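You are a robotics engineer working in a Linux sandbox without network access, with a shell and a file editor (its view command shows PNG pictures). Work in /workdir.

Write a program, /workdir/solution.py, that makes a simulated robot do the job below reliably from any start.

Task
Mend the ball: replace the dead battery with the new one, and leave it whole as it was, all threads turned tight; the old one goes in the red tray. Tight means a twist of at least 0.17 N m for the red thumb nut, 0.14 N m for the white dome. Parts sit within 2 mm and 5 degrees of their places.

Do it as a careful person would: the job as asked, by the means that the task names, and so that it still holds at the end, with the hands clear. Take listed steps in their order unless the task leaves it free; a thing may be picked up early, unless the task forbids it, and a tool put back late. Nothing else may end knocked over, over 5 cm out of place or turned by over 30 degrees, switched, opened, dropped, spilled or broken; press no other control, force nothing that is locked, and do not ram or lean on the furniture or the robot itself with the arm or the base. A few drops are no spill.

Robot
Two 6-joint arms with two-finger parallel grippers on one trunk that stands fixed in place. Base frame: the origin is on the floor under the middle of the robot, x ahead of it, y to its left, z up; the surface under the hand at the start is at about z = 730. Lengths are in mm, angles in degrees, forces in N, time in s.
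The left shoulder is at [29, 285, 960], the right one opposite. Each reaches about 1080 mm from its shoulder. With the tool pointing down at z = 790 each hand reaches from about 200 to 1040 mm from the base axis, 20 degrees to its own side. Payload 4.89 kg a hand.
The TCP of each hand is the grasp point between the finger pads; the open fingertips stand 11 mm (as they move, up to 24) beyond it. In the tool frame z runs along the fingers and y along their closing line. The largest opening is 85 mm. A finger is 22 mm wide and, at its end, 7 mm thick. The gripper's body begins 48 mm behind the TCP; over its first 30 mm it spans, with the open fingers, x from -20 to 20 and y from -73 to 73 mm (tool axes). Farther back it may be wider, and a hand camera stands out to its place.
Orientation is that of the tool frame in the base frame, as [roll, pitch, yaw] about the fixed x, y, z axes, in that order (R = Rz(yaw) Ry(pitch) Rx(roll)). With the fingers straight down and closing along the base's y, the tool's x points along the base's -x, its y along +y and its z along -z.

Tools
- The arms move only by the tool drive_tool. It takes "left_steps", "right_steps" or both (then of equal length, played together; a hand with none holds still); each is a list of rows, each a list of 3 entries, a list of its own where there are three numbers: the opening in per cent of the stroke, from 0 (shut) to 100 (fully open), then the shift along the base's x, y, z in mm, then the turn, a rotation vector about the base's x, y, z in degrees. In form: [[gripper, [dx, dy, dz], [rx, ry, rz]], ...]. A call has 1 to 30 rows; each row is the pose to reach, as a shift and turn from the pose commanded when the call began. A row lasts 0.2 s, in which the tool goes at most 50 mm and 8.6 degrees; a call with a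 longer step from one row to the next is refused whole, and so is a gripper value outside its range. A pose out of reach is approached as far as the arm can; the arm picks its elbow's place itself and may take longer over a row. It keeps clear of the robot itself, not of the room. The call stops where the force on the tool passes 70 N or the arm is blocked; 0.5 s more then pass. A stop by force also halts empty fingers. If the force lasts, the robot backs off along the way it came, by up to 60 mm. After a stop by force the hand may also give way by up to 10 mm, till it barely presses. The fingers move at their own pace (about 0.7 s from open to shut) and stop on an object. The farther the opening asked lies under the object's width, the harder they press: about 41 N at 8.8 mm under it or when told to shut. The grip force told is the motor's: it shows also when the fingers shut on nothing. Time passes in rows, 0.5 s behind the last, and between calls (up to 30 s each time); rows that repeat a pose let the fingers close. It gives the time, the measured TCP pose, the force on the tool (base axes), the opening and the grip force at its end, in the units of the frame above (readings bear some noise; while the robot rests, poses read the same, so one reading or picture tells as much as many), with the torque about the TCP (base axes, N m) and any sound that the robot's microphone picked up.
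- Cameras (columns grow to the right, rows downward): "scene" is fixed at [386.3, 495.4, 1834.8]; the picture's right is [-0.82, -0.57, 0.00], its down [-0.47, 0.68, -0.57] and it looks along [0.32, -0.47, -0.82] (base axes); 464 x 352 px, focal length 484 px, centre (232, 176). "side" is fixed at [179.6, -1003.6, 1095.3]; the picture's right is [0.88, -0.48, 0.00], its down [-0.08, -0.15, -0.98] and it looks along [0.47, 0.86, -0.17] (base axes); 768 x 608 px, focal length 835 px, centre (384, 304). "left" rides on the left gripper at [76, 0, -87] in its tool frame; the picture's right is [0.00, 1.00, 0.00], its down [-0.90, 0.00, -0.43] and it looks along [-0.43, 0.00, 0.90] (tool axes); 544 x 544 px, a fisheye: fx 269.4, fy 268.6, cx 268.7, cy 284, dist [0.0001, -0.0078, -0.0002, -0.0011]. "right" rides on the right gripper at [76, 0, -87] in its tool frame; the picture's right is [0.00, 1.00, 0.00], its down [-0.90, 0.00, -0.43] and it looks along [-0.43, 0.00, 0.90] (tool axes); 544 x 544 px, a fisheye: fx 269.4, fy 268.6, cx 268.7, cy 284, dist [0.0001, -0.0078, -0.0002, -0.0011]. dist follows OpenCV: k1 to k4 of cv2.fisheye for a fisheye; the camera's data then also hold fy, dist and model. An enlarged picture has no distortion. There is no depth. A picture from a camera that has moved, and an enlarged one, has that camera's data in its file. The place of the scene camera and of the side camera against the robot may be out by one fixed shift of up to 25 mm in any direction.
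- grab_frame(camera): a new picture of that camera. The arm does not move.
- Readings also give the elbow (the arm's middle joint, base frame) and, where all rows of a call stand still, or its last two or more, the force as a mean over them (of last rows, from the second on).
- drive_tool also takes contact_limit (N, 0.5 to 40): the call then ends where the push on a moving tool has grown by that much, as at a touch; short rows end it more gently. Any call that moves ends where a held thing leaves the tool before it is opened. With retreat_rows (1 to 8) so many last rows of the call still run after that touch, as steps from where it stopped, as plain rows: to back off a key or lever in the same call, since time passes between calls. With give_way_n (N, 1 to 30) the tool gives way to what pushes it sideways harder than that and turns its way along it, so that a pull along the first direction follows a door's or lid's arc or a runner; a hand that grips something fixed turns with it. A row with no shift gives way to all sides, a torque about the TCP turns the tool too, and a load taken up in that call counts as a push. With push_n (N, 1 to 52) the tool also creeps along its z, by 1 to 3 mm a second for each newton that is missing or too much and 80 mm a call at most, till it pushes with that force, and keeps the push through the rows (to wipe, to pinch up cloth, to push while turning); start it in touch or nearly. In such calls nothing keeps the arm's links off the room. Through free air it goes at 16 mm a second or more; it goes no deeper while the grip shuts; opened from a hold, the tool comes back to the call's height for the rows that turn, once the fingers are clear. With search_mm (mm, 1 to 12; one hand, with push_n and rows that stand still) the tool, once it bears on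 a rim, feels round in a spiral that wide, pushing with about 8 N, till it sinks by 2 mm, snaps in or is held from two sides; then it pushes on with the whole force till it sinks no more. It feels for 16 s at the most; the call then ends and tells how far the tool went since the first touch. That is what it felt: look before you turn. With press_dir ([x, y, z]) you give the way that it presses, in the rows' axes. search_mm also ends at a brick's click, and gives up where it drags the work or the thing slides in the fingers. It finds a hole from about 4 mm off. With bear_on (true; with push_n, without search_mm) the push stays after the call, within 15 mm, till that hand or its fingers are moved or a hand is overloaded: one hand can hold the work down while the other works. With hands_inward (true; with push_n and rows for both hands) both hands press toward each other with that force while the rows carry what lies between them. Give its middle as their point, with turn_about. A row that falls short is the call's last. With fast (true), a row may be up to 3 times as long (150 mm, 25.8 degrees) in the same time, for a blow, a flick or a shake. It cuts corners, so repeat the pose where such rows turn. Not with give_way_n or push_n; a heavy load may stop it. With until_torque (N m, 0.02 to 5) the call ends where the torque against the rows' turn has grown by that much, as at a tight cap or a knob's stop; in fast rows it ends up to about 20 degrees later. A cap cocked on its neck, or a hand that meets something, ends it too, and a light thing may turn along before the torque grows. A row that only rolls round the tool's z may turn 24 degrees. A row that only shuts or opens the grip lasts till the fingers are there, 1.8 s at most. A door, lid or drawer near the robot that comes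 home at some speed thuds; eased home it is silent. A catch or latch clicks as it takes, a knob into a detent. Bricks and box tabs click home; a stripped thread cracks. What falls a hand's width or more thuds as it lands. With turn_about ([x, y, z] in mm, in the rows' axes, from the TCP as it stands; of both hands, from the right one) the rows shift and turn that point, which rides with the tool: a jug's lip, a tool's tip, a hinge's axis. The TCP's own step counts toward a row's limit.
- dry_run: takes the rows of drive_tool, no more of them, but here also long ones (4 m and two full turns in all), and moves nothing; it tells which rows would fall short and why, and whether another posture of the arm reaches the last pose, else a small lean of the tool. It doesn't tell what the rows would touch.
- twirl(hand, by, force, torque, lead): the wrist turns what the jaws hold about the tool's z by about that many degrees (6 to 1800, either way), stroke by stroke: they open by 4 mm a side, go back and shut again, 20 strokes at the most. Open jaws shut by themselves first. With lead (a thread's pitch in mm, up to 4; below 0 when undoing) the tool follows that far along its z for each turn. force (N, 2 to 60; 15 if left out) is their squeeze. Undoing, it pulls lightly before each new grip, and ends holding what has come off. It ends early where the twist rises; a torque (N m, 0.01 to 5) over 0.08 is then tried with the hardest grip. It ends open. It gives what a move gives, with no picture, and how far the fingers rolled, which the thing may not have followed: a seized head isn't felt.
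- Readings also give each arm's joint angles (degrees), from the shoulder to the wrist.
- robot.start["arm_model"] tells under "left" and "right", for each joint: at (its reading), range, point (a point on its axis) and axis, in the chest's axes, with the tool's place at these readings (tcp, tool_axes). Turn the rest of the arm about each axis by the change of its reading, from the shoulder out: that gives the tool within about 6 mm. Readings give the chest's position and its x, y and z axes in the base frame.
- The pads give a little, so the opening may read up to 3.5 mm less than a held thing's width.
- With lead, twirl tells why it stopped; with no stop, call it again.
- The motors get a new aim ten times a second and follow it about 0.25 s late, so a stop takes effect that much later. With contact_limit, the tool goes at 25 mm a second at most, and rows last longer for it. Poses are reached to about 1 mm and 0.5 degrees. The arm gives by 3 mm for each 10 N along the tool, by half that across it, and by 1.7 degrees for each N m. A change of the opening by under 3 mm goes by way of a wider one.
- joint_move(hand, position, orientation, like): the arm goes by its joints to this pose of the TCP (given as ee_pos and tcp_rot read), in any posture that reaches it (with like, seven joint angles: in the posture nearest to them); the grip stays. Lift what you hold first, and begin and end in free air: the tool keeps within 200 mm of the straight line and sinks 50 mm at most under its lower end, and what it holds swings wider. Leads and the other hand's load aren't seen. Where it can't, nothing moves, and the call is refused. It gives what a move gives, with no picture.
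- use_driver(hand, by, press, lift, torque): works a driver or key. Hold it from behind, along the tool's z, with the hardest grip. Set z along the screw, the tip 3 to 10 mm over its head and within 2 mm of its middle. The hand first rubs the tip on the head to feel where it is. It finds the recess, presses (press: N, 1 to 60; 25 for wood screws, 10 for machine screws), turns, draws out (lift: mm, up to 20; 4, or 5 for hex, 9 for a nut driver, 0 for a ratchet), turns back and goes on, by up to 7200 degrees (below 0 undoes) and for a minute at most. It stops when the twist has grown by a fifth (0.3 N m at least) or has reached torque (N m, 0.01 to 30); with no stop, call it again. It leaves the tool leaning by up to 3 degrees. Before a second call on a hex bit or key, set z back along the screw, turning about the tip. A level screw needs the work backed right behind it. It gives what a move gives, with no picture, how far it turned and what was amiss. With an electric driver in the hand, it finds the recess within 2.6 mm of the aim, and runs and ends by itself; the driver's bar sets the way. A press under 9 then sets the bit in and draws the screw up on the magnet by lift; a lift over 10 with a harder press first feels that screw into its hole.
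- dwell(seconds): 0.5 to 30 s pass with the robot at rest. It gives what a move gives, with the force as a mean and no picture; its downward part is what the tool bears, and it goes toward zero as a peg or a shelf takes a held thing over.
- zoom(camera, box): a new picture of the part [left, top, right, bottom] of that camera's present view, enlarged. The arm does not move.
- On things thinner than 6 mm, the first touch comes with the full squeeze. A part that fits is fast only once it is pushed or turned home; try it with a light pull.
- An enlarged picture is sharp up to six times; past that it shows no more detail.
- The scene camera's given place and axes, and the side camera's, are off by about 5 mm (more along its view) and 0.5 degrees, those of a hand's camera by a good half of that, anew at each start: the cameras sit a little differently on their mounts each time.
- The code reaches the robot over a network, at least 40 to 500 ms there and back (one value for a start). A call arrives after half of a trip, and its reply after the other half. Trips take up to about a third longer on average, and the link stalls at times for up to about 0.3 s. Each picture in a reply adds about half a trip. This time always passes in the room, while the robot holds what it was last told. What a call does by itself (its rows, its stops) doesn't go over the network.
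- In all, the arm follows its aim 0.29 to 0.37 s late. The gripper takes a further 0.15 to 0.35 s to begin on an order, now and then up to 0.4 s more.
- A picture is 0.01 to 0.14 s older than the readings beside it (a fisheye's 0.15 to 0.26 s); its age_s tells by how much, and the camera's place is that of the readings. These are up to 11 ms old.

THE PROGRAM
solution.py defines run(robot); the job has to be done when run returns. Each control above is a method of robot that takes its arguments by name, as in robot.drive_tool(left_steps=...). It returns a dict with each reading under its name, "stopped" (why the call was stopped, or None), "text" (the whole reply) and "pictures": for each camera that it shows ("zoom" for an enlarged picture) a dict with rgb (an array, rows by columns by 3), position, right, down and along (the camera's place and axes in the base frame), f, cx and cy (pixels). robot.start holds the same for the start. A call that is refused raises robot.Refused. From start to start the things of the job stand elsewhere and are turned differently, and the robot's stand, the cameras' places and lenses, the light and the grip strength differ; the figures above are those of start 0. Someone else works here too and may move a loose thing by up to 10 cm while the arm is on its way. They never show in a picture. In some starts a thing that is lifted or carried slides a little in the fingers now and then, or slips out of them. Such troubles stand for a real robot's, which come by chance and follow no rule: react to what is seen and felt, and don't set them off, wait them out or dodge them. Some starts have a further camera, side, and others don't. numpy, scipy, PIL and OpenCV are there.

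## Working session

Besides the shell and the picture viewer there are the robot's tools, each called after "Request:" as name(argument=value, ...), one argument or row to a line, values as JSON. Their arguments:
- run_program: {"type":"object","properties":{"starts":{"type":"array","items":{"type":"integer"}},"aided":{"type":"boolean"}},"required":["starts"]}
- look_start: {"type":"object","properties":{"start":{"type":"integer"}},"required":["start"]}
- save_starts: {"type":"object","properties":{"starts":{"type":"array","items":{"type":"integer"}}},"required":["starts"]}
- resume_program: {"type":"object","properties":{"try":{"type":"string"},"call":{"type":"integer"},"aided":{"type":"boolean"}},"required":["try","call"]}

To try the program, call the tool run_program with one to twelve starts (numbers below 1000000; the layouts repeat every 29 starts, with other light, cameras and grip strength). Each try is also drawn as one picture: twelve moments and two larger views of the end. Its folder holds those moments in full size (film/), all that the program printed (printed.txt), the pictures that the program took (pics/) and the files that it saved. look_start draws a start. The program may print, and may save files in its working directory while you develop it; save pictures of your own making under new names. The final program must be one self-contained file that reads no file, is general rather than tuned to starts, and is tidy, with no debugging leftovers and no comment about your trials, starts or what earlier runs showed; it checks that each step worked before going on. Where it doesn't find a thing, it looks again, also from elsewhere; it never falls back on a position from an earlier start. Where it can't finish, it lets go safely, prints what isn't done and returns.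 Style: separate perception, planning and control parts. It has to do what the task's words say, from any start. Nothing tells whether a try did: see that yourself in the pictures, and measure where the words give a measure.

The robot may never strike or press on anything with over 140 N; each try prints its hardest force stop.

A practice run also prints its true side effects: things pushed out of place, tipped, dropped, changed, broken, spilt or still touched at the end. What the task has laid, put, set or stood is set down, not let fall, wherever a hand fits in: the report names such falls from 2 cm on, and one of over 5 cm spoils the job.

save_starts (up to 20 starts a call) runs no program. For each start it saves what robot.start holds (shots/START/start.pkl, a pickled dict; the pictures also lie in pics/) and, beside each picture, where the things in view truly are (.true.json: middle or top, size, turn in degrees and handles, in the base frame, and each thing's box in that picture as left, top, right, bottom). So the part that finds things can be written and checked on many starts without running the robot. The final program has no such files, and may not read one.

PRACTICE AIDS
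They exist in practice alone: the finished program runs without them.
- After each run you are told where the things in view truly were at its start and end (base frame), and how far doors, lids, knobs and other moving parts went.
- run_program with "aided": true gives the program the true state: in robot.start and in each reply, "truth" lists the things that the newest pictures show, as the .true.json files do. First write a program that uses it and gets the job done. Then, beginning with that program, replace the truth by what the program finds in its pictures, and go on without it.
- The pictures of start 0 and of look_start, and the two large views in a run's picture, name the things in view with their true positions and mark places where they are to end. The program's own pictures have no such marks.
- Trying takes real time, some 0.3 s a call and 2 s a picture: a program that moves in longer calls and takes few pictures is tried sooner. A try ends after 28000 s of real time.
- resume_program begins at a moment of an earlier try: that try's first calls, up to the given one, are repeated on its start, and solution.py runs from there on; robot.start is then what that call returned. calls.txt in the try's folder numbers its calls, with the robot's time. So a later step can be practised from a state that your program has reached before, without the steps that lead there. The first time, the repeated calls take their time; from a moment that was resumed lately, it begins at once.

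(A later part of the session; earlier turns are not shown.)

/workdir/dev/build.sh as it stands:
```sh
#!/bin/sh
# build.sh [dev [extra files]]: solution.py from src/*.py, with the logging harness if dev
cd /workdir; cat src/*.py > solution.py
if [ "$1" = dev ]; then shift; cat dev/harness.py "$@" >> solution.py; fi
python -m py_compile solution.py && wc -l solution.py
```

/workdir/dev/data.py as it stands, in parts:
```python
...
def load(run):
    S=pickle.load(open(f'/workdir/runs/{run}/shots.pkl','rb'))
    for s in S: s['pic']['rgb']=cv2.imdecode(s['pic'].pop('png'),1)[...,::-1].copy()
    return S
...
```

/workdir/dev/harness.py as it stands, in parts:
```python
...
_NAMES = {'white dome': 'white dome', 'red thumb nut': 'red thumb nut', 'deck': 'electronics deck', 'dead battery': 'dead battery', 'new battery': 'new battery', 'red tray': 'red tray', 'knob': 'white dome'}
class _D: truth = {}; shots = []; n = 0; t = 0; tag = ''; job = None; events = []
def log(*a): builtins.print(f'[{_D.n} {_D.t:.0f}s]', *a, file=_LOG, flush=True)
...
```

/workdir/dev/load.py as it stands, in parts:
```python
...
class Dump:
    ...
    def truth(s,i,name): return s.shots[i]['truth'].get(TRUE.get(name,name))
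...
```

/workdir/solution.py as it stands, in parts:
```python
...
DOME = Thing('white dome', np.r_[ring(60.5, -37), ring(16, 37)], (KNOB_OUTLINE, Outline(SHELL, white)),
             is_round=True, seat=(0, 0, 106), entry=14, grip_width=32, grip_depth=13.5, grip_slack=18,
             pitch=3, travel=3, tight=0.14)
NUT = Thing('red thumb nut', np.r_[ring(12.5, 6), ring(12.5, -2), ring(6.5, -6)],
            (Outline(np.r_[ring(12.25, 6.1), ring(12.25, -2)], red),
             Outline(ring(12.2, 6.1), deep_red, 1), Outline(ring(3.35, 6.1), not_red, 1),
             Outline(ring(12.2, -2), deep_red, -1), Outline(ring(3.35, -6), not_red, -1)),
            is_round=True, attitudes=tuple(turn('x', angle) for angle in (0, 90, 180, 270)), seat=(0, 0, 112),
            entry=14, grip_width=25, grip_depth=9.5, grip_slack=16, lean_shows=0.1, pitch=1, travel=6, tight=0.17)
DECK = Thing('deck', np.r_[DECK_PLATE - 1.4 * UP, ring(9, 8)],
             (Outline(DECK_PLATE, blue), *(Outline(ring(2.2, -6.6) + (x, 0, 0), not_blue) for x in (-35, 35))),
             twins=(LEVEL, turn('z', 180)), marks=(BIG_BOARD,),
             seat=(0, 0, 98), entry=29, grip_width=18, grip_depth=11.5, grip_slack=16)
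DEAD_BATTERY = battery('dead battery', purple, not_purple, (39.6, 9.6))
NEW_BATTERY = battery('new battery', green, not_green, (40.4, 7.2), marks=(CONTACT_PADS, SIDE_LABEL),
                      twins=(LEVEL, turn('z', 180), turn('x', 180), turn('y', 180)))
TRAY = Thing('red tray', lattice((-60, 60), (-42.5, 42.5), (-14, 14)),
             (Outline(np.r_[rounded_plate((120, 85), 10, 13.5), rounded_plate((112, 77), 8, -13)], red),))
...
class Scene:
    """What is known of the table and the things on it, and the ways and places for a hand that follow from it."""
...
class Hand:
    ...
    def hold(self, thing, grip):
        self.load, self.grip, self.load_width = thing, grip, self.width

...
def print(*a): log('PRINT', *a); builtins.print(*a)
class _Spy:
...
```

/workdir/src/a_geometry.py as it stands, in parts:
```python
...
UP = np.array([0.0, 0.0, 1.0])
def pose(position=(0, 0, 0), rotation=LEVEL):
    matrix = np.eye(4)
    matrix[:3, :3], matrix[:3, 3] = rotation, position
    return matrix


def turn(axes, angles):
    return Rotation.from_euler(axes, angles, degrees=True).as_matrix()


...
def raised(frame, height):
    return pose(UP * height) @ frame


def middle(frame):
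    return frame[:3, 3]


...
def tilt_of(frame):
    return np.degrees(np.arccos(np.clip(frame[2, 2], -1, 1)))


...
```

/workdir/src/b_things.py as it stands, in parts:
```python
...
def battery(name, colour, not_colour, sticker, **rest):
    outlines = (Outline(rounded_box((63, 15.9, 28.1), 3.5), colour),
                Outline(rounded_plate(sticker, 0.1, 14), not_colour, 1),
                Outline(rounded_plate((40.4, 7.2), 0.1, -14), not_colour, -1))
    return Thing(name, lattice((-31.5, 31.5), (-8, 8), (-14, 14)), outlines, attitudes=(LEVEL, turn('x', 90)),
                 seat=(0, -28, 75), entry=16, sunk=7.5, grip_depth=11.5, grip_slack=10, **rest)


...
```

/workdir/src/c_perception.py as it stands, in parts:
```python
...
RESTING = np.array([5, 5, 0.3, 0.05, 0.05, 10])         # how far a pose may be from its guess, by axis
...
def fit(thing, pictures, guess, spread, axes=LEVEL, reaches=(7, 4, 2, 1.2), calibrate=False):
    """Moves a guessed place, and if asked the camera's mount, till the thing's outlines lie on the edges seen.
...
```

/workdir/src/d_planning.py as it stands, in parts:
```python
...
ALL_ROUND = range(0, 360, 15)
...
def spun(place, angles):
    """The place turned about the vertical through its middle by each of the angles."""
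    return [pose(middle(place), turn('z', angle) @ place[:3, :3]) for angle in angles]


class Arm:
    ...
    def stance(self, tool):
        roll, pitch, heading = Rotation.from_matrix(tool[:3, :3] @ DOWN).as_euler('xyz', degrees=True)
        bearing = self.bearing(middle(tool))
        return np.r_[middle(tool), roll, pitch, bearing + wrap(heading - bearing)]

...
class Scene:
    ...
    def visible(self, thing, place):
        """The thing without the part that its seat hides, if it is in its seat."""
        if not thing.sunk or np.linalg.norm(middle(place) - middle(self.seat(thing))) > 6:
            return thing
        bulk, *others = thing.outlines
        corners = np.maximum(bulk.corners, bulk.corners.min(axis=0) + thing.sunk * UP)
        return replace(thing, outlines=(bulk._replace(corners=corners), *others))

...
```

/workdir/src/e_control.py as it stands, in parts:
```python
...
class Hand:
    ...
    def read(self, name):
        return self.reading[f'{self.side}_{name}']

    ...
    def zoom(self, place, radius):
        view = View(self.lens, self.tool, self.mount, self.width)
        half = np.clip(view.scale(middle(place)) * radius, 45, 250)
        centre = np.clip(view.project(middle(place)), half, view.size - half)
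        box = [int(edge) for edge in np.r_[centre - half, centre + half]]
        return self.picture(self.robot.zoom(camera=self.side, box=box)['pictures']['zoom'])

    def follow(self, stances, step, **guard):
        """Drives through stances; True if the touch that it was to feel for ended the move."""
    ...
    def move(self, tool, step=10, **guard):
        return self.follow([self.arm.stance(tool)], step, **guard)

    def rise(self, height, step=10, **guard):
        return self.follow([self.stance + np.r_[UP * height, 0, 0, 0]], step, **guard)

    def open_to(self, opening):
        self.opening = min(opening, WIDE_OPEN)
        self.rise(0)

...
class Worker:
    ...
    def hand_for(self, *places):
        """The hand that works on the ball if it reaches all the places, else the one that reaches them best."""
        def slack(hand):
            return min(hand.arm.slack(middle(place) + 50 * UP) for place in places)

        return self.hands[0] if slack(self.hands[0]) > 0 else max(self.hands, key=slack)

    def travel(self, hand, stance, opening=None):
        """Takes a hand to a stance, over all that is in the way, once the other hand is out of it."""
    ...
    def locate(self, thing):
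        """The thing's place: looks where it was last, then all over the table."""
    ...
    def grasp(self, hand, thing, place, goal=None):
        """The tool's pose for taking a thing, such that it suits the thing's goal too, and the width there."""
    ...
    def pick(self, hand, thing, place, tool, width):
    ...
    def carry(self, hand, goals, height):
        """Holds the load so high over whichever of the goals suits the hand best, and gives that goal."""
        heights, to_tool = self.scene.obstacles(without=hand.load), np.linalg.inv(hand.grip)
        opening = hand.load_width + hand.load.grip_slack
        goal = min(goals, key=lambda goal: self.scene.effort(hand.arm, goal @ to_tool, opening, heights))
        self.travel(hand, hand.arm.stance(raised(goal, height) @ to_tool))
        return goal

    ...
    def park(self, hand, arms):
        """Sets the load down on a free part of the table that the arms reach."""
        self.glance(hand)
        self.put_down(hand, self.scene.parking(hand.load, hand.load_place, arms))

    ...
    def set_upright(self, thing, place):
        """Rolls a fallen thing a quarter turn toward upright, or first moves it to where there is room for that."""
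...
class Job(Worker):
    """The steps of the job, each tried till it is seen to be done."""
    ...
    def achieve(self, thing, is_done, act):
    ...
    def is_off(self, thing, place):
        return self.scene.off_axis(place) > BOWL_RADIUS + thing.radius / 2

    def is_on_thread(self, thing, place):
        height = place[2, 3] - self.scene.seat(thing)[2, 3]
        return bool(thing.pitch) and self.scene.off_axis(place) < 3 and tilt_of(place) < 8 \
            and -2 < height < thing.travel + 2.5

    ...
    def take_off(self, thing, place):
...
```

View /tmp/v/o.png

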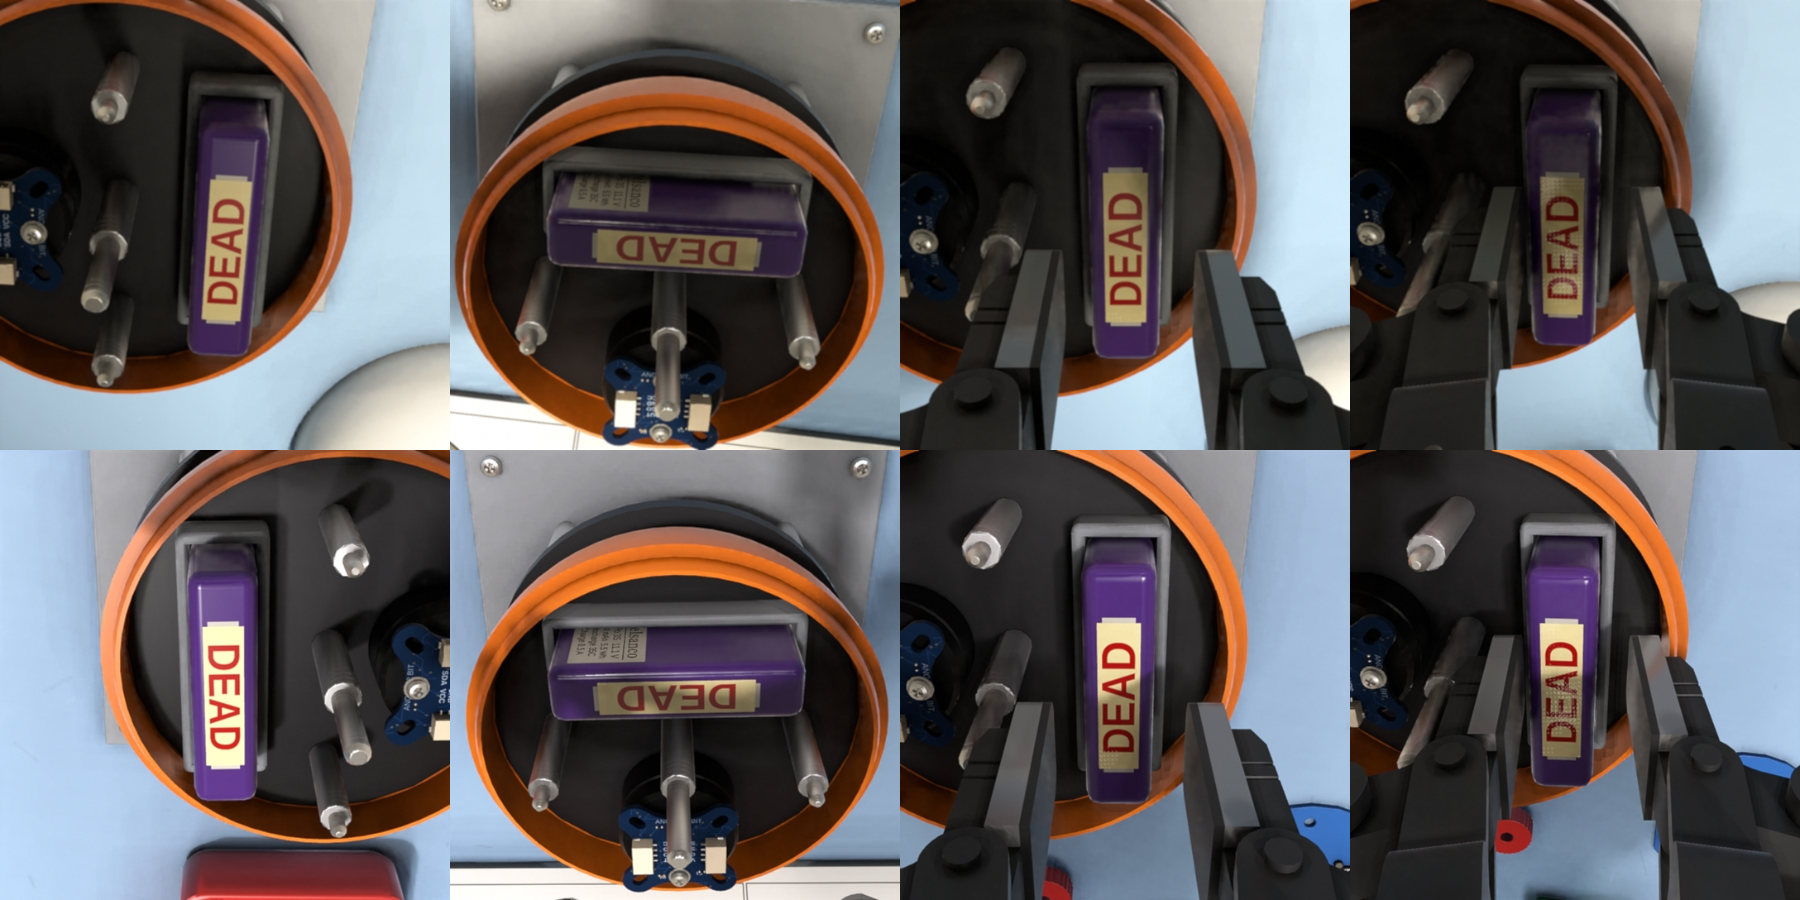

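```bash
cd /workdir; cat > dev/x_probe.py <<'E'

# ---- experiment: clearance of the stud, and torque of the threads
def _T(n):
    t=_D.truth.get(n); return t and (t['centre'], t['yaw'], t['tilt'])
_pit = Job.put_in_tray
def _probe_clear(s, thing, place):
    if s.attempt == 0:
        hand = s.hand_for(place); tool, width = s.grasp(hand, thing, place)
        s.travel(hand, hand.arm.stance(raised(tool, 26)), width + 10)
        for slack, side, depths in ((10, 0, (6, 8, 10, 11.5)), (7, 0, (8, 9, 10, 11.5)), (10, 18, (11.5, 14)), (8, 16, (11.5, 14))):
            hand.move(raised(tool, 20) @ pose((side, 0, 0)), 5); hand.open_to(width + slack + 5); hand.open_to(width + slack)
            f0 = np.array(hand.read('ft_force'))
            for d in depths:
                touched = hand.move(raised(tool, 11.5 - d) @ pose((side, 0, 0)), 3, contact_limit=6)
                hand.rise(0)
                m = fit(s.scene.visible(thing, place), [hand.zoom(place, 50)], place, RESTING)
                log('CLEAR', slack, side, d, 'w', hand.width, 'tcp off', middle(hand.tool) - middle(raised(tool, 11.5 - d) @ pose((side, 0, 0))), 'F', np.array(hand.read('ft_force')) - f0, 'shift', middle(m.place) - middle(place), _T('dead battery'), _T('ball robot'), touched)
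            hand.move(raised(tool, 20) @ pose((side, 0, 0)), 5)
    _pit(s, thing, place)
Job.put_in_tray = _probe_clear
_tig = Job.tighten
def _probe_torque(s, thing, place):
    _tig(s, thing, place)
    hand = s.hand_for(place); name = _NAMES[thing.name]
    log('TEXT', hand.reading['text'][:10])
    hand.open_to(0); hand.zoom(place, 40); hand.rise(0)
    m0 = hand.read('moment')[2]; h0 = hand.stance[5]
    log('TORQUE 0', m0, _T(name), _T('ball robot'))
    for sense in (-1,):
        for k in range(1, 9):
            st = hand.stance.copy(); st[5] = h0 + sense * 0.5 * k
            hand.follow([st], 5); hand.rise(0); hand.zoom(place, 40)
            log('TORQUE', sense * 0.5 * k, 'heading %.2f' % (hand.arm.stance(hand.tool)[5] - h0), 'M', hand.read('moment'), _T(name), _T('ball robot'))
            if abs(hand.read('moment')[2] - m0) > 0.3: break
    hand.open_to(thing.grip_width + thing.grip_slack)
Job.tighten = _probe_torque
E
dev/build.sh dev dev/x_probe.py; grep -n "twirl" runs/018_start3/log.txt
```

```text
1454 solution.py
12:[57 159s]   STOP twirl it has come off its thread and is still held
13:[57 159s]   twirl -511.0
21:[80 274s]   twirl -860.0
22:[81 341s]   twirl -720.0
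23:[82 404s]   STOP twirl it has come off its thread and is still held
24:[82 404s]   twirl -720.0
73:[215 758s]   twirl 1070.0
74:[216 820s]   twirl 900.0
75:[217 855s]   STOP twirl the twist at the wrist rose to the torque asked for
76:[217 855s]   twirl 201.0
89:[251 960s]   STOP twirl the twist at the wrist rose to the torque asked for
90:[251 960s]   twirl 357.0
```

Request:
run_program(
  starts=[3],
  aided=true,
)

```text
start 3: the program ran to its end; ended at 500 s after 129 calls; force stops 0; side effects: ball shell is still touched; picture: runs/019_start3/film.png
truly, at the start (base frame, mm): new battery middle [779.0, 314.0, 744.0], turned 168.0 degrees; white dome middle [821.0, 90.0, 836.0], turned -90.0 degrees; ball scrap top [821.0, -90.0, 734.0], turned -90.0 degrees; blue blade fuse middle [610.0, -318.0, 749.0], turned 0.0 degrees; grey terminal plug middle [662.0, -318.0, 748.0], turned -90.0 degrees; plug-in relay middle [718.0, -318.0, 752.0], turned 0.0 degrees; green terminal plug middle [608.0, -372.0, 748.0], turned -90.0 degrees; round buzzer middle [664.0, -372.0, 749.0], turned -90.0 degrees; red tray middle [821.0, -90.0, 744.0], turned -90.0 degrees; kitting plate middle [691.0, -345.0, 738.0], turned -90.0 degrees; blue plug middle [651.0, 469.0, 736.0], turned 90.0 degrees; red blade fuse middle [718.0, -372.0, 749.0], turned 0.0 degrees; yellow plug middle [696.0, 459.0, 736.0], turned 90.0 degrees; ball robot middle [821.0, 90.0, 790.0], turned -90.0 degrees; radio controller middle [773.0, -345.0, 747.0], turned -90.0 degrees
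truly, at the end (base frame, mm): new battery middle [779.0, 314.0, 744.0], turned 168.0 degrees; electronics deck middle [711.0, 235.0, 738.0], turned -89.0 degrees; red thumb nut middle [822.0, 241.0, 736.0], turned -100.0 degrees; white dome middle [914.0, 336.0, 767.0], turned -74.0 degrees; dead battery middle [795.0, 90.0, 806.0], turned -89.0 degrees; ball scrap top [821.0, -90.0, 734.0], turned -90.0 degrees; ball robot middle [822.0, 90.0, 790.0], turned -89.0 degrees; red tray middle [821.0, -90.0, 744.0], turned -90.0 degrees; ball robot leaflet middle [1042.0, 22.0, 863.0], turned -89.0 degrees; green terminal plug middle [608.0, -372.0, 748.0], turned -90.0 degrees; blue blade fuse middle [610.0, -318.0, 749.0], turned 0.0 degrees; round buzzer middle [664.0, -372.0, 749.0], turned -90.0 degrees; grey terminal plug middle [662.0, -318.0, 748.0], turned -90.0 degrees; red blade fuse middle [718.0, -372.0, 749.0], turned 0.0 degrees; kitting plate middle [691.0, -345.0, 738.0], turned -90.0 degrees; plug-in relay middle [718.0, -318.0, 752.0], turned 0.0 degrees
Traceback (most recent call last):
  File "solution.py", line 1413, in run
    try: _run0(_Spy(robot))
         ~~~~~^^^^^^^^^^^^^
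  File "solution.py", line 1331, in run
    part()
    ~~~~^^
  File "solution.py", line 1205, in mend
    self.achieve(*self.to_do[0][1:])
    ~~~~~~~~~~~~^^^^^^^^^^^^^^^^^^^^
  File "solution.py", line 1217, in achieve
    act(thing, place)
    ~~~^^^^^^^^^^^^^^
  File "solution.py", line 1434, in _probe_clear
    m = fit(s.scene.visible(thing, place), [hand.zoom(place, 50)], place, RESTING)
  File "solution.py", line 1389, in _fit
    if _D.tag.split()[0] in ('confirm', 'gauge', 'knob'):
       ~~~~~~~~~~~~~~^^^
IndexError: list index out of range
```

```bash
cd /workdir; sed -i "s/if _D.tag.split()\[0\] in/if _D.tag.split(' ')[0] in/" dev/harness.py; grep -n "_D.tag.split" dev/harness.py; dev/build.sh dev dev/x_probe.py
```

```text
55:    if _D.tag.split(' ')[0] in ('confirm', 'gauge', 'knob'):
1454 solution.py
```

Request:
run_program(
  starts=[3],
  aided=true,
)

```text
start 3: the program ran to its end; ended at 1139 s after 380 calls; force stops 0; side effects: none; picture: runs/020_start3/film.png
truly, at the start (base frame, mm): new battery middle [779.0, 314.0, 744.0], turned 168.0 degrees; white dome middle [821.0, 90.0, 836.0], turned -90.0 degrees; ball scrap top [821.0, -90.0, 734.0], turned -90.0 degrees; blue blade fuse middle [610.0, -318.0, 749.0], turned 0.0 degrees; grey terminal plug middle [662.0, -318.0, 748.0], turned -90.0 degrees; plug-in relay middle [718.0, -318.0, 752.0], turned 0.0 degrees; green terminal plug middle [608.0, -372.0, 748.0], turned -90.0 degrees; round buzzer middle [664.0, -372.0, 749.0], turned -90.0 degrees; red tray middle [821.0, -90.0, 744.0], turned -90.0 degrees; kitting plate middle [691.0, -345.0, 738.0], turned -90.0 degrees; blue plug middle [651.0, 469.0, 736.0], turned 90.0 degrees; red blade fuse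 middle [718.0, -372.0, 749.0], turned 0.0 degrees; yellow plug middle [696.0, 459.0, 736.0], turned 90.0 degrees; ball robot middle [821.0, 90.0, 790.0], turned -90.0 degrees; radio controller middle [773.0, -345.0, 747.0], turned -90.0 degrees
truly, at the end (base frame, mm): new battery middle [793.0, 90.0, 805.0], turned -91.0 degrees; electronics deck middle [821.0, 90.0, 828.0], turned -91.0 degrees; red thumb nut middle [821.0, 90.0, 842.0], turned -123.0 degrees; white dome middle [821.0, 90.0, 836.0], turned -72.0 degrees; dead battery middle [821.0, -90.0, 748.0], turned 90.0 degrees; ball scrap top [821.0, -90.0, 734.0], turned -90.0 degrees; green terminal plug middle [608.0, -372.0, 748.0], turned -90.0 degrees; blue blade fuse middle [610.0, -318.0, 749.0], turned 0.0 degrees; round buzzer middle [664.0, -372.0, 749.0], turned -90.0 degrees; blue plug middle [651.0, 469.0, 736.0], turned 90.0 degrees; grey terminal plug middle [662.0, -318.0, 748.0], turned -90.0 degrees; yellow plug middle [696.0, 459.0, 736.0], turned 90.0 degrees; red blade fuse middle [718.0, -372.0, 749.0], turned 0.0 degrees; kitting plate middle [691.0, -345.0, 738.0], turned -90.0 degrees; plug-in relay middle [718.0, -318.0, 752.0], turned 0.0 degrees; grey plug middle [741.0, 474.0, 736.0], turned -90.0 degrees
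The ball is mended.
```

```bash
cd /workdir; grep -E "CLEAR|TORQUE|twirl" runs/020_start3/log.txt | sed 's/  */ /g' | cut -c1-230
```

```text
[57 158s] STOP twirl it has come off its thread and is still held
[57 158s] twirl -521.0
[80 275s] twirl -860.0
[81 342s] twirl -720.0
[82 405s] STOP twirl it has come off its thread and is still held
[82 405s] twirl -720.0
[129 503s] CLEAR 10 0 6 w 25.5 tcp off [-0.3 0.3 1. ] F [-1. 1.9 -0.7] shift [ 1.3 0.2 -0.2] ([794.0, 90.0, 805.0], -89.0, 1) ([822.0, 90.0, 790.0], -89.0, 1) False
[132 506s] CLEAR 10 0 8 w 25.5 tcp off [-0.5 0.2 0.2] F [-1.5 0.3 0.7] shift [ 1.3 0.5 -0.2] ([794.0, 90.0, 805.0], -89.0, 1) ([822.0, 90.0, 790.0], -89.0, 1) False
[135 509s] CLEAR 10 0 10 w 25.5 tcp off [-0.5 -0.9 0.2] F [-1.2 0.5 0.8] shift [ 2.2 -0.5 -0.3] ([795.0, 90.0, 806.0], -89.0, 1) ([822.0, 90.0, 790.0], -89.0, 1) False
[138 512s] CLEAR 10 0 11.5 w 25.5 tcp off [ 0.3 -0.4 -0.2] F [-0.3 0.7 -0.2] shift [ 3.4 -0.9 -0.2] ([796.0, 90.0, 806.0], -89.0, 2) ([823.0, 90.0, 790.0], -89.0, 2) False
[145 523s] CLEAR 7 0 8 w 22.9 tcp off [-0.3 -0.3 -0.1] F [-2.5 0.9 -0.3] shift [ 0.3 1.2 -0.1] ([793.0, 90.0, 805.0], -90.0, 0) ([821.0, 90.0, 790.0], -90.0, 0) False
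[148 526s] CLEAR 7 0 9 w 22.9 tcp off [-0.3 -0.1 0.5] F [-1.5 -0.5 1.4] shift [ 0.5 1.3 -0.1] ([793.0, 90.0, 805.0], -90.0, 0) ([821.0, 90.0, 790.0], -90.0, 0) False
[151 529s] CLEAR 7 0 10 w 22.9 tcp off [-0.5 -0.1 1. ] F [-1.9 -0.2 0.9] shift [ 0.5 1.2 -0.1] ([793.0, 90.0, 805.0], -90.0, 0) ([821.0, 90.0, 790.0], -90.0, 0) False
[154 532s] CLEAR 7 0 11.5 w 22.9 tcp off [ 0.1 -0.2 -0.9] F [-2.8 0.2 -0.6] shift [ 1.8 0.6 -0.1] ([794.0, 90.0, 806.0], -90.0, 1) ([822.0, 90.0, 790.0], -90.0, 1) False
[161 543s] CLEAR 10 18 11.5 w 26.1 tcp off [ 0.5 -0.4 0.1] F [1. 0.4 0.1] shift [ 0.7 0.6 -0.3] ([793.0, 91.0, 805.0], -90.0, 0) ([821.0, 90.0, 790.0], -90.0, 0) False
[164 546s] CLEAR 10 18 14 w 26.1 tcp off [-0.3 0.1 0.4] F [0.1 0.1 0.2] shift [ 0.5 0.6 -0.3] ([793.0, 91.0, 805.0], -90.0, 0) ([821.0, 90.0, 790.0], -90.0, 0) False
[171 557s] CLEAR 8 16 11.5 w 23.8 tcp off [ 0.4 -0.6 -0.2] F [0.8 0.1 0.2] shift [ 0.9 0.3 -0.3] ([793.0, 91.0, 805.0], -90.0, 0) ([821.0, 90.0, 790.0], -90.0, 0) False
[174 560s] CLEAR 8 16 14 w 23.8 tcp off [ 0.1 -0.5 0.2] F [-0.1 -0.6 1.3] shift [ 0.6 0.5 -0.3] ([793.0, 91.0, 805.0], -90.0, 0) ([821.0, 90.0, 790.0], -90.0, 0) False
[271 836s] twirl 1070.0
[272 903s] twirl 900.0
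[273 939s] STOP twirl the twist at the wrist rose to the torque asked for
[273 939s] twirl 202.0
[277 944s] TORQUE 0 -0.02 ([821.0, 90.0, 842.0], -119.0, 0) ([821.0, 90.0, 790.0], -89.0, 0)
[280 946s] TORQUE -0.5 heading -0.50 M [0.01, 0.02, 0.01] ([821.0, 90.0, 842.0], -120.0, 0) ([821.0, 90.0, 790.0], -89.0, 0)
[283 949s] TORQUE -1.0 heading -1.00 M [0.01, 0.01, 0.02] ([821.0, 90.0, 842.0], -120.0, 0) ([821.0, 90.0, 790.0], -90.0, 0)
[286 952s] TORQUE -1.5 heading -1.50 M [-0.01, -0.03, 0.04] ([821.0, 90.0, 842.0], -120.0, 0) ([821.0, 90.0, 790.0], -90.0, 0)
[289 955s] TORQUE -2.0 heading -2.00 M [-0.06, 0.02, -0.01] ([821.0, 90.0, 842.0], -121.0, 0) ([821.0, 90.0, 790.0], -90.0, 0)
[292 958s] TORQUE -2.5 heading -2.50 M [0.01, 0.01, 0.04] ([821.0, 90.0, 842.0], -121.0, 0) ([821.0, 90.0, 790.0], -91.0, 0)
[295 960s] TORQUE -3.0 heading -3.00 M [0.06, 0.03, 0.01] ([821.0, 90.0, 842.0], -122.0, 0) ([821.0, 90.0, 790.0], -91.0, 0)
[298 963s] TORQUE -3.5 heading -3.30 M [0.02, -0.01, 0.11] ([821.0, 90.0, 842.0], -122.0, 0) ([821.0, 90.0, 790.0], -92.0, 0)
[301 966s] TORQUE -4.0 heading -4.00 M [-0.02, -0.03, 0.13] ([821.0, 90.0, 842.0], -123.0, 0) ([821.0, 90.0, 790.0], -92.0, 0)
[335 1071s] STOP twirl the twist at the wrist rose to the torque asked for
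[335 1071s] twirl 357.0
[339 1076s] TORQUE 0 -0.02 ([821.0, 90.0, 836.0], -68.0, 0) ([821.0, 90.0, 790.0], -89.0, 0)
[342 1078s] TORQUE -0.5 heading -0.50 M [0.03, 0.01, -0.02] ([821.0, 90.0, 836.0], -69.0, 0) ([821.0, 90.0, 790.0], -89.0, 0)
[345 1081s] TORQUE -1.0 heading -1.00 M [0.0, 0.01, -0.02] ([821.0, 90.0, 836.0], -69.0, 0) ([821.0, 90.0, 790.0], -89.0, 0)
[348 1084s] TORQUE -1.5 heading -1.40 M [-0.02, 0.01, 0.01] ([821.0, 90.0, 836.0], -70.0, 0) ([821.0, 90.0, 790.0], -90.0, 0)
[351 1086s] TORQUE -2.0 heading -1.90 M [-0.01, 0.05, -0.03] ([821.0, 90.0, 836.0], -70.0, 0) ([821.0, 90.0, 790.0], -90.0, 0)
[354 1089s] TORQUE -2.5 heading -2.70 M [-0.03, -0.04, 0.0] ([821.0, 90.0, 836.0], -71.0, 0) ([821.0, 90.0, 790.0], -91.0, 0)
[357 1092s] TORQUE -3.0 heading -3.10 M [0.0, 0.02, 0.09] ([821.0, 90.0, 836.0], -71.0, 0) ([821.0, 90.0, 790.0], -92.0, 0)
[360 1095s] TORQUE -3.5 heading -3.20 M [-0.01, 0.0, 0.23] ([821.0, 90.0, 836.0], -71.0, 0) ([821.0, 90.0, 790.0], -92.0, 0)
[363 1098s] TORQUE -4.0 heading -3.80 M [0.01, 0.02, 0.23] ([821.0, 90.0, 836.0], -72.0, 0) ([821.0, 90.0, 790.0], -92.0, 0)
```

```bash
cd /workdir; sed -i 's/grip_depth=11.5, grip_slack=10, \*\*rest/grip_depth=10.5, grip_slack=7, **rest/' src/b_things.py; grep -n "grip_slack=7" src/b_things.py; grep -n -B4 -A8 "slipped" runs/018_start8/log.txt runs/015_start0/log.txt | sed 's/  */ /g; s/runs.01._start.\/log.txt.//' | cut -c1-200; grep -il "left the tool" runs/01[0-4]*/* 2>/dev/null | head
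```

```text
117:                 seat=(0, -28, 75), entry=16, sunk=7.5, grip_depth=10.5, grip_slack=7, **rest)
22-[81 343s] twirl -720.0
23-[82 407s] STOP twirl it has come off its thread and is still held
24-[82 407s] twirl -720.0
25-[86 416s] STOP drive_tool stopped in row 5 (right hand): the held thing left the tool; the commanded pose is now the measured one
26:[86 416s] PRINT Trying again: the red thumb nut slipped out.
27-[91 427s] measure red thumb nut [35, 36] q 0.01 rough off [3.5 2.3 2.8] [765.9 -12.8 867.5] err [101.9 101.2 131.5] yaw 0.0 tilt 0.0/0
28-[96 436s] measure red thumb nut [38, 39] q 0.99 rough off [2.8 0.1 2.2] [ 663.7 -114.5 735.7] err [-0.3 -0.5 -0.3] yaw 0.0 tilt 0.0/0
29-[100 446s] measure deck [40, 41] q 0.80 rough off [-0.5 0.2 -0.7] [771.5 -10.2 828.6] err [ 0.5 -0.2 0.6] yaw 0.7 tilt 0.2/0
30-[100 446s] take_off deck attempt 0
31-[103 452s] confirm deck [42] q 0.69 shift [-0.1 -0. -0.1] [771.4 -10.2 828.5] err [ 0.4 -0.2 0.5] yaw 1.0 tilt 0.2/0 
32-[105 455s] confirm deck [43] q 0.79 shift [-0. -0. -0.1] [771.4 -10.3 828.5] err [ 0.4 -0.3 0.5] yaw 0.8 tilt 0.2/0 
33-[107 460s] picked right 18.1 [771.3 -10.2 878. -0.2 0.2 1.8]
34-[111 469s] gauge deck [45] q 0.94 shift [0.2 0.1 0.5] [ 647. -211.3 754. ] err [-0. -0.3 1. ] yaw 0.5 tilt 0.9/0 
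--
22-[86 384s] twirl -720.0
23-[87 447s] STOP twirl it has come off its thread and is still held
24-[87 447s] twirl -720.0
25-[90 457s] STOP drive_tool stopped in row 29 (right hand): the held thing left the tool; the commanded pose is now the measured one
26:[90 457s] PRINT Trying again: the red thumb nut slipped out.
27-[95 469s] measure red thumb nut [35, 36] q 0.01 rough off [4.7 2.2 1.2] [815.8 -14.4 866.9] err [129.8 -70.4 130.9] yaw 0.0 tilt 0.0/0
28-[100 480s] measure red thumb nut [38, 39] q 0.96 rough off [-2. 3.7 1.8] [685.5 56.2 736. ] err [-0.5 0.2 -0. ] yaw 0.0 tilt 0.0/0
29-[104 490s] measure deck [40, 41] q 0.81 rough off [-0. 0.3 -0.9] [821.1 -10.3 828.6] err [ 0.1 -0.3 0.6] yaw 0.4 tilt 0.2/0
30-[104 490s] take_off deck attempt 0
31-[107 497s] confirm deck [42] q 0.74 shift [-0.1 -0.3 -0.1] [821. -10.5 828.5] err [-0. -0.5 0.5] yaw 0.8 tilt 0.2/0 
32-[109 501s] confirm deck [43] q 0.82 shift [-0. -0.2 -0.1] [821. -10.5 828.4] err [ 0. -0.5 0.4] yaw 0.7 tilt 0.2/0 
33-[110 504s] picked right 18.0 [820.9 -10.2 849.2 -0.1 0.1 1.4]
34-[115 518s] gauge deck [45] q 0.94 shift [ 0.3 -0. 1.6] [674.3 215.4 754.6] err [-0.7 -0.6 0.6] yaw 0.3 tilt 0.2/1 
--
88-[253 1010s] confirm white dome [91] q 0.94 shift [-0.2 -0.2 0.1] [ 681.8 -143.6 766.9] err [-0.2 0.4 -0.1] yaw 0.0 tilt 0.1/0 
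89-[255 1014s] confirm white dome [92] q 0.90 shift [-0.2 -0.3 -0.1] [ 681.8 -143.6 766.7] err [-0.2 0.4 -0.3] yaw 0.0 tilt 0.0/0 
90-[256 1016s] picked right 31.5 [ 682.2 -143.4 813.3 -0. 0. 8.2]
91-[258 1021s] STOP drive_tool stopped in row 8 (right hand): the held thing left the tool; the commanded pose is now the measured one
92:[258 1021s] PRINT Trying again: the white dome slipped out.
93-[263 1032s] measure white dome [93, 94] q 0.04 rough off [-1.8 3.9 5.4] [ 683.8 -147.2 761.4] err [ 22.8 -50.2 -5.6] yaw 0.0 tilt 0.1/0
94-[268 1044s] measure white dome [96, 97] q 0.96 rough off [-5.3 -4.9 -0. ] [661.1 -97.1 766.7] err [ 0.1 -0.1 -0.3] yaw 0.0 tilt 0.0/0
95-[268 1044s] insert white dome attempt 1
96-[271 1049s] confirm white dome [98] q 0.97 shift [-0.1 -0.1 0.2] [661.1 -97.2 766.9] err [ 0.1 -0.2 -0.1] yaw 0.0 tilt 0.1/0 
97-[273 1053s] confirm white dome [99] q 0.87 shift [ 0.1 -0.4 0.1] [661.2 -97.5 766.9] err [ 0.2 -0.5 -0.1] yaw 0.0 tilt 0.0/0 
98-[274 1056s] picked right 31.7 [661.1 -97.5 813.3 0. -0. 24.2]
99-[278 1066s] gauge white dome [100] q 0.83 shift [ 0.3 -0.1 0.3] [822.4 -10.3 860.2] err [-0.6 -0.3 0.2] yaw 0.0 tilt 0.7/0 
100-[280 1073s] lowered 0.6 [821.1 -9.7 839.3] err [ 0.1 -0.7 0.3] yaw 0.0 tilt 0.1/0 F [-0.3, 0.0, 0.6] stance [820.2 -9.8 885.6 -0.2 -0.7 16.8]
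runs/013_start6/log.txt
runs/013_start6/shots.pkl
runs/014_start6/log.txt
runs/014_start6/shots.pkl
runs/014_start7/log.txt
runs/014_start7/shots.pkl
runs/014_start8/log.txt
runs/014_start8/shots.pkl
```

```bash
cd /workdir; cat > dev/mkresume.py <<'E'
"""mkresume.py run call steps_left experiment.py: builds a dev solution.py that goes on from that call of that run"""
import sys,pickle,base64,zlib,subprocess,numpy as np
run,call,left,exp=sys.argv[1],int(sys.argv[2]),int(sys.argv[3]),sys.argv[4]
d=pickle.load(open(f'/workdir/runs/{run}/dump.pkl','rb')); st=pickle.load(open('/workdir/shots/0/start.pkl','rb'))
S=[s for s in d['shots'] if s['call']<=call]; last=S[-1]
hands={}
for side in ('left','right'):
    mine=[s for s in d['shots'] if s['side']==side]; lens={k:v for k,v in [s for s in mine if s['pic'].get('model')=='fisheye'][0]['pic'].items() if k!='png'}
    late=[s for s in mine if s['tag']!='calib' and s['call']>40]
    hands[side]=dict(lens=lens,mount=(late or mine)[-1]['mount'],cast=mine[-1]['cast'])
log=open(f'/workdir/runs/{run}/log.txt').read().split('\n')
places=dict(last['places'])
for e in d['events']:
    if e['kind']=='measure' and e['q']>.55 and d['shots'][e['pics'][-1]]['call']<=call and e['pics'][-1]==len(S)-1: places[e['thing']]=e['place']
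state=dict(hands=hands,first='left' if ' left ' in log[0] else 'right',ball=last['ball'],places=places,load=last['load'],side=last['side'],scene=d['scene'],left=left,call=call,
           arm_model=st['arm_model'],chest=st['chest position'])
def plain(o):
    if isinstance(o,np.ndarray): return ('A',o.tolist()) if o.size<100 else ('B',o.shape,str(o.dtype),o.tobytes())
    if isinstance(o,dict): return {k:plain(v) for k,v in o.items()}
    if isinstance(o,(list,tuple)): return [plain(v) for v in o]
    return o.item() if isinstance(o,np.generic) else o
blob=base64.b85encode(zlib.compress(pickle.dumps(plain(state),4),9)).decode()
open('/tmp/v/state.py','w').write(f'''
import base64, zlib
def _unplain(o):
    if isinstance(o, tuple): return np.array(o[1]) if o[0] == 'A' else np.frombuffer(o[3], o[2]).reshape(o[1]).copy()
    if isinstance(o, dict): return {{k: _unplain(v) for k, v in o.items()}}
    return [_unplain(v) for v in o] if isinstance(o, list) else o
_S = _unplain(pickle.loads(zlib.decompress(base64.b85decode({blob!r}))))
_BY = {{t.name: t for t in (DOME, NUT, DECK, DEAD_BATTERY, NEW_BATTERY, TRAY)}}
_spy0 = _Spy.__init__
def _spy1(s, robot):
    _spy0(s, robot); _D.n = _S['call']
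    s.start = dict(robot.start, arm_model=_S['arm_model'], pictures={{k: dict(h['lens'], rgb=np.zeros((544, 544, 3), np.uint8)) for k, h in _S['hands'].items()}})
    s.start.setdefault('chest position', _S['chest'])
_Spy.__init__ = _spy1
def _restore(s):
    s.scene = Scene(_S['ball']); s.scene.places = {{_BY[k]: v for k, v in _S['places'].items()}}
    for k, v in _S['scene'].items(): setattr(s.scene, k, v)
    s.hands.sort(key=lambda h: h.side != _S['first'])
    for h in s.hands:
        h.mount, h.cast = _S['hands'][h.side]['mount'], _S['hands'][h.side]['cast']
        h.opening = 0 if h.read('grip_force') > 5 else h.width
        if _S['load'] and h.side == _S['side']: h.hold(_BY[_S['load'][0]], _S['load'][1])
    s.to_do = s.to_do[-_S['left']:]
    log('ball', middle(s.scene.ball), s.hands[0].side, 'resumed')
def _mend(s):
    _restore(s); experiment(s)
Job.mend = _mend
''')
subprocess.run(['/workdir/dev/build.sh','dev','/tmp/v/state.py',exp])
print('resume',run,'call',call,'last picture at call',last['call'],last['tag'],'load',last['load'] and last['load'][0],list(places))
E
sed -n 19,32p runs/018_start2/log.txt | cut -c1-160; sed -n 80,92p runs/018_start2/calls.txt; python - <<'E'
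import pickle
d=pickle.load(open('/workdir/runs/018_start2/dump.pkl','rb'))
print([(s['call'],s['tag'],s['load'] and s['load'][0]) for s in d['shots'][28:42]])
import glob
for f in sorted(glob.glob('/workdir/shots/*/start.pkl'))[:40:6]:
    s=pickle.load(open(f,'rb')); print(f,s['chest position'],s['arm_model']['left']['point'][0])
E
```

```text
[81 218s]     confirm red thumb nut [32] q 1.00 shift [0.1 0.  0. ] [821.2 -10.  841.9] err [ 0.2 -0.  -0.1] yaw 0.0 tilt 0.3/0 
[83 221s]     confirm red thumb nut [33] q 0.97 shift [ 0.1  0.2 -0. ] [821.3  -9.9 841.8] err [ 0.3  0.1 -0.2] yaw 0.0 tilt 0.3/0 
[84 292s]   twirl -860.0
[85 358s]   twirl -720.0
[86 421s]   STOP twirl it has come off its thread and is still held
[86 421s]   twirl -720.0
[91 431s]     gauge red thumb nut [35] q 0.96 shift [ 0.2  0.  -1. ] [ 713.8 -120.2  750.4] err [ 0.8 -0.2 -0.6] yaw 0.0 tilt 0.1/0 
[93 436s]   lowered -0.2 [ 714.7 -120.   735.5] err [ 0.7 -0.  -0.5] yaw 0.0 tilt 0.1/0 F [0.5, -0.4, 0.1] stance [ 713.8 -120.   756.6    0.     0.    17.7]
[99 448s]     measure red thumb nut [36, 37] q 0.99 rough off [ 0.5 -0.  -0.2] [ 714.1 -120.   735.7] err [ 0.1 -0.  -0.3] yaw 0.0 tilt 0.0/0
[103 458s]     measure deck [38, 39] q 0.80 rough off [-0.5 -0.1 -0.1] [821.4  -9.8 827.8] err [ 0.4  0.2 -0.2] yaw 0.3 tilt 0.3/0
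[103 458s] take_off deck attempt 0
[106 462s]     confirm deck [40] q 0.78 shift [ 0.4  0.1 -0. ] [821.9  -9.7 827.8] err [ 0.9  0.3 -0.2] yaw 0.3 tilt 0.3/0 
[108 465s]     confirm deck [41] q 0.79 shift [ 0.2 -0.1 -0. ] [821.6  -9.8 827.7] err [ 0.6  0.2 -0.3] yaw 0.6 tilt 0.3/0 
[110 470s]   picked right 18.2 [821.6  -9.8 877.5  -0.    0.4   1.2]
80 218.1 s drive_tool
81 218.2 s zoom
82 221.1 s drive_tool
83 221.1 s zoom
84 292.4 s twirl
85 357.6 s twirl
86 420.9 s twirl
87 423.1 s drive_tool
88 423.1 s grab_frame
89 428.9 s drive_tool
90 430.7 s drive_tool
91 430.8 s zoom
92 432.2 s drive_tool
[(72, 'inspect white dome', None), (74, 'inspect white dome', None), (76, 'inspect red thumb nut', None), (78, 'inspect red thumb nut', None), (81, 'confirm red thumb nut', None), (83, 'confirm red thumb nut', None), (88, 'glance', 'red thumb nut'), (91, 'gauge red thumb nut', 'red thumb nut'), (97, 'inspect red thumb nut', None), (99, 'inspect red thumb nut', None), (101, 'inspect deck', None), (103, 'inspect deck', None), (106, 'confirm deck', None), (108, 'confirm deck', None)]
/workdir/shots/0/start.pkl [0.1, 0.0, 960.1] [60.0, 420.0, 0.0]
/workdir/shots/14/start.pkl [-0.0, -0.0, 959.9] [60.0, 420.0, 0.0]
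/workdir/shots/2/start.pkl [-0.1, 0.1, 960.1] [60.0, 420.0, 0.0]
/workdir/shots/25/start.pkl [-0.1, 0.1, 960.2] [60.0, 420.0, 0.0]
/workdir/shots/5/start.pkl [0.1, -0.1, 960.1] [60.0, 420.0, 0.0]
```

```bash
cd /workdir; cat > dev/x_drop.py <<'E'

# ---- experiment: let the nut fall over the ball, find it, right it, take it again
SEED, DROPS = 1, 8
def _T(n):
    t=_D.truth.get(n); return t and (t['centre'], t['yaw'], t['tilt'])
def experiment(s):
    rng = np.random.default_rng(SEED); hand = s.hands[0]
    for k in range(DROPS):
        a = rng.uniform(0, 360); off = turn('z', a) @ (rng.uniform(3, 9), 0, 0)
        s.carry(hand, spun(pose(middle(s.scene.ball) + off + 137 * UP), ALL_ROUND), 0)
        thing, hand.load = hand.load, None
        s.scene.places[NUT] = hand.load_place
        hand.open_to(41); hand.rise(0); hand.rise(0)
        log('DROP', k, off)
        state = {}
        def done(thing, place):
            log('FOUND', middle(place) - middle(s.scene.ball), 'tilt %.0f' % tilt_of(place), _T('red thumb nut'))
            return tilt_of(place) < 45 and (s.is_off(thing, place) or s.is_on_thread(thing, place))
        s.achieve(NUT, done, lambda t, p: s.set_upright(t, p) if s.is_off(t, p) else s.take_off(t, p))
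        place = s.scene.places[NUT]; hand = s.hand_for(place)
        s.pick(hand, NUT, place, *s.grasp(hand, NUT, place))
        if hand is not s.hands[0]:
            s.park(hand, [h.arm for h in s.hands]); place = s.locate(NUT); hand = s.hands[0]
            s.pick(hand, NUT, place, *s.grasp(hand, NUT, place))
E
python dev/mkresume.py 018_start2 88 8 dev/x_drop.py
```

```text
1469 solution.py
resume 018_start2 call 88 last picture at call 88 glance load red thumb nut ['white dome', 'red tray', 'new battery', 'red thumb nut']
```

Request:
resume_program(
  try="018_start2",
  call=88,
  aided=true,
)

```text
start 2: the program ran to its end; ended at 722 s after 164 calls; force stops 0; side effects: none; picture: runs/021_start2/film.png
truly, at the start (base frame, mm): new battery middle [794.0, 203.0, 744.0], turned -165.0 degrees; white dome middle [821.0, -10.0, 836.0], turned -90.0 degrees; ball scrap top [821.0, -190.0, 734.0], turned -90.0 degrees; plug-in relay middle [718.0, -418.0, 752.0], turned 0.0 degrees; grey terminal plug middle [663.0, -418.0, 748.0], turned -90.0 degrees; blue blade fuse middle [610.0, -418.0, 749.0], turned 0.0 degrees; round buzzer middle [664.0, -472.0, 749.0], turned -90.0 degrees; red blade fuse middle [718.0, -472.0, 749.0], turned 0.0 degrees; green terminal plug middle [609.0, -472.0, 748.0], turned -90.0 degrees; kitting plate middle [691.0, -445.0, 738.0], turned -90.0 degrees; radio controller middle [773.0, -445.0, 747.0], turned -90.0 degrees; red tray middle [821.0, -190.0, 744.0], turned -90.0 degrees; blue plug middle [651.0, 369.0, 736.0], turned 90.0 degrees; yellow plug middle [696.0, 359.0, 736.0], turned 90.0 degrees
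truly, at the end (base frame, mm): new battery middle [794.0, 203.0, 744.0], turned -165.0 degrees; electronics deck middle [821.0, -10.0, 828.0], turned -89.0 degrees; red thumb nut middle [774.0, -6.0, 809.0], turned -73.0 degrees; white dome middle [694.0, 132.0, 767.0], turned -78.0 degrees; dead battery middle [793.0, -10.0, 805.0], turned -89.0 degrees; ball scrap top [821.0, -190.0, 734.0], turned -90.0 degrees; blue blade fuse middle [610.0, -418.0, 749.0], turned 0.0 degrees; green terminal plug middle [609.0, -472.0, 748.0], turned -90.0 degrees; blue plug middle [651.0, 369.0, 736.0], turned 90.0 degrees; grey terminal plug middle [663.0, -418.0, 748.0], turned -90.0 degrees; round buzzer middle [664.0, -472.0, 749.0], turned -90.0 degrees; yellow plug middle [696.0, 359.0, 736.0], turned 90.0 degrees; plug-in relay middle [718.0, -418.0, 752.0], turned 0.0 degrees; kitting plate middle [691.0, -445.0, 738.0], turned -90.0 degrees; red blade fuse middle [718.0, -472.0, 749.0], turned 0.0 degrees; grey plug middle [741.0, 374.0, 736.0], turned -90.0 degrees
Trying again: the fingers met something on their way round the red thumb nut.
Trying again: the fingers missed the red thumb nut.
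Trying again: the fingers missed the red thumb nut.
Trying again: the fingers missed the red thumb nut.
Trying again: the fingers missed the red thumb nut.
Trying again: the fingers missed the red thumb nut.
Trying again: the fingers missed the red thumb nut.
Trying again: the fingers missed the red thumb nut.
Trying again: the fingers missed the red thumb nut.
Trying again: the fingers missed the red thumb nut.
Trying again: the fingers missed the red thumb nut.
Trying again: the fingers missed the red thumb nut.
Stopped: all attempts with the red thumb nut failed.
Not done: take off the red thumb nut, take off the deck, put the dead battery in the tray, fit the new battery, fit the deck, fit the red thumb nut, fit the white dome, see that the dead battery lies in the tray.
```

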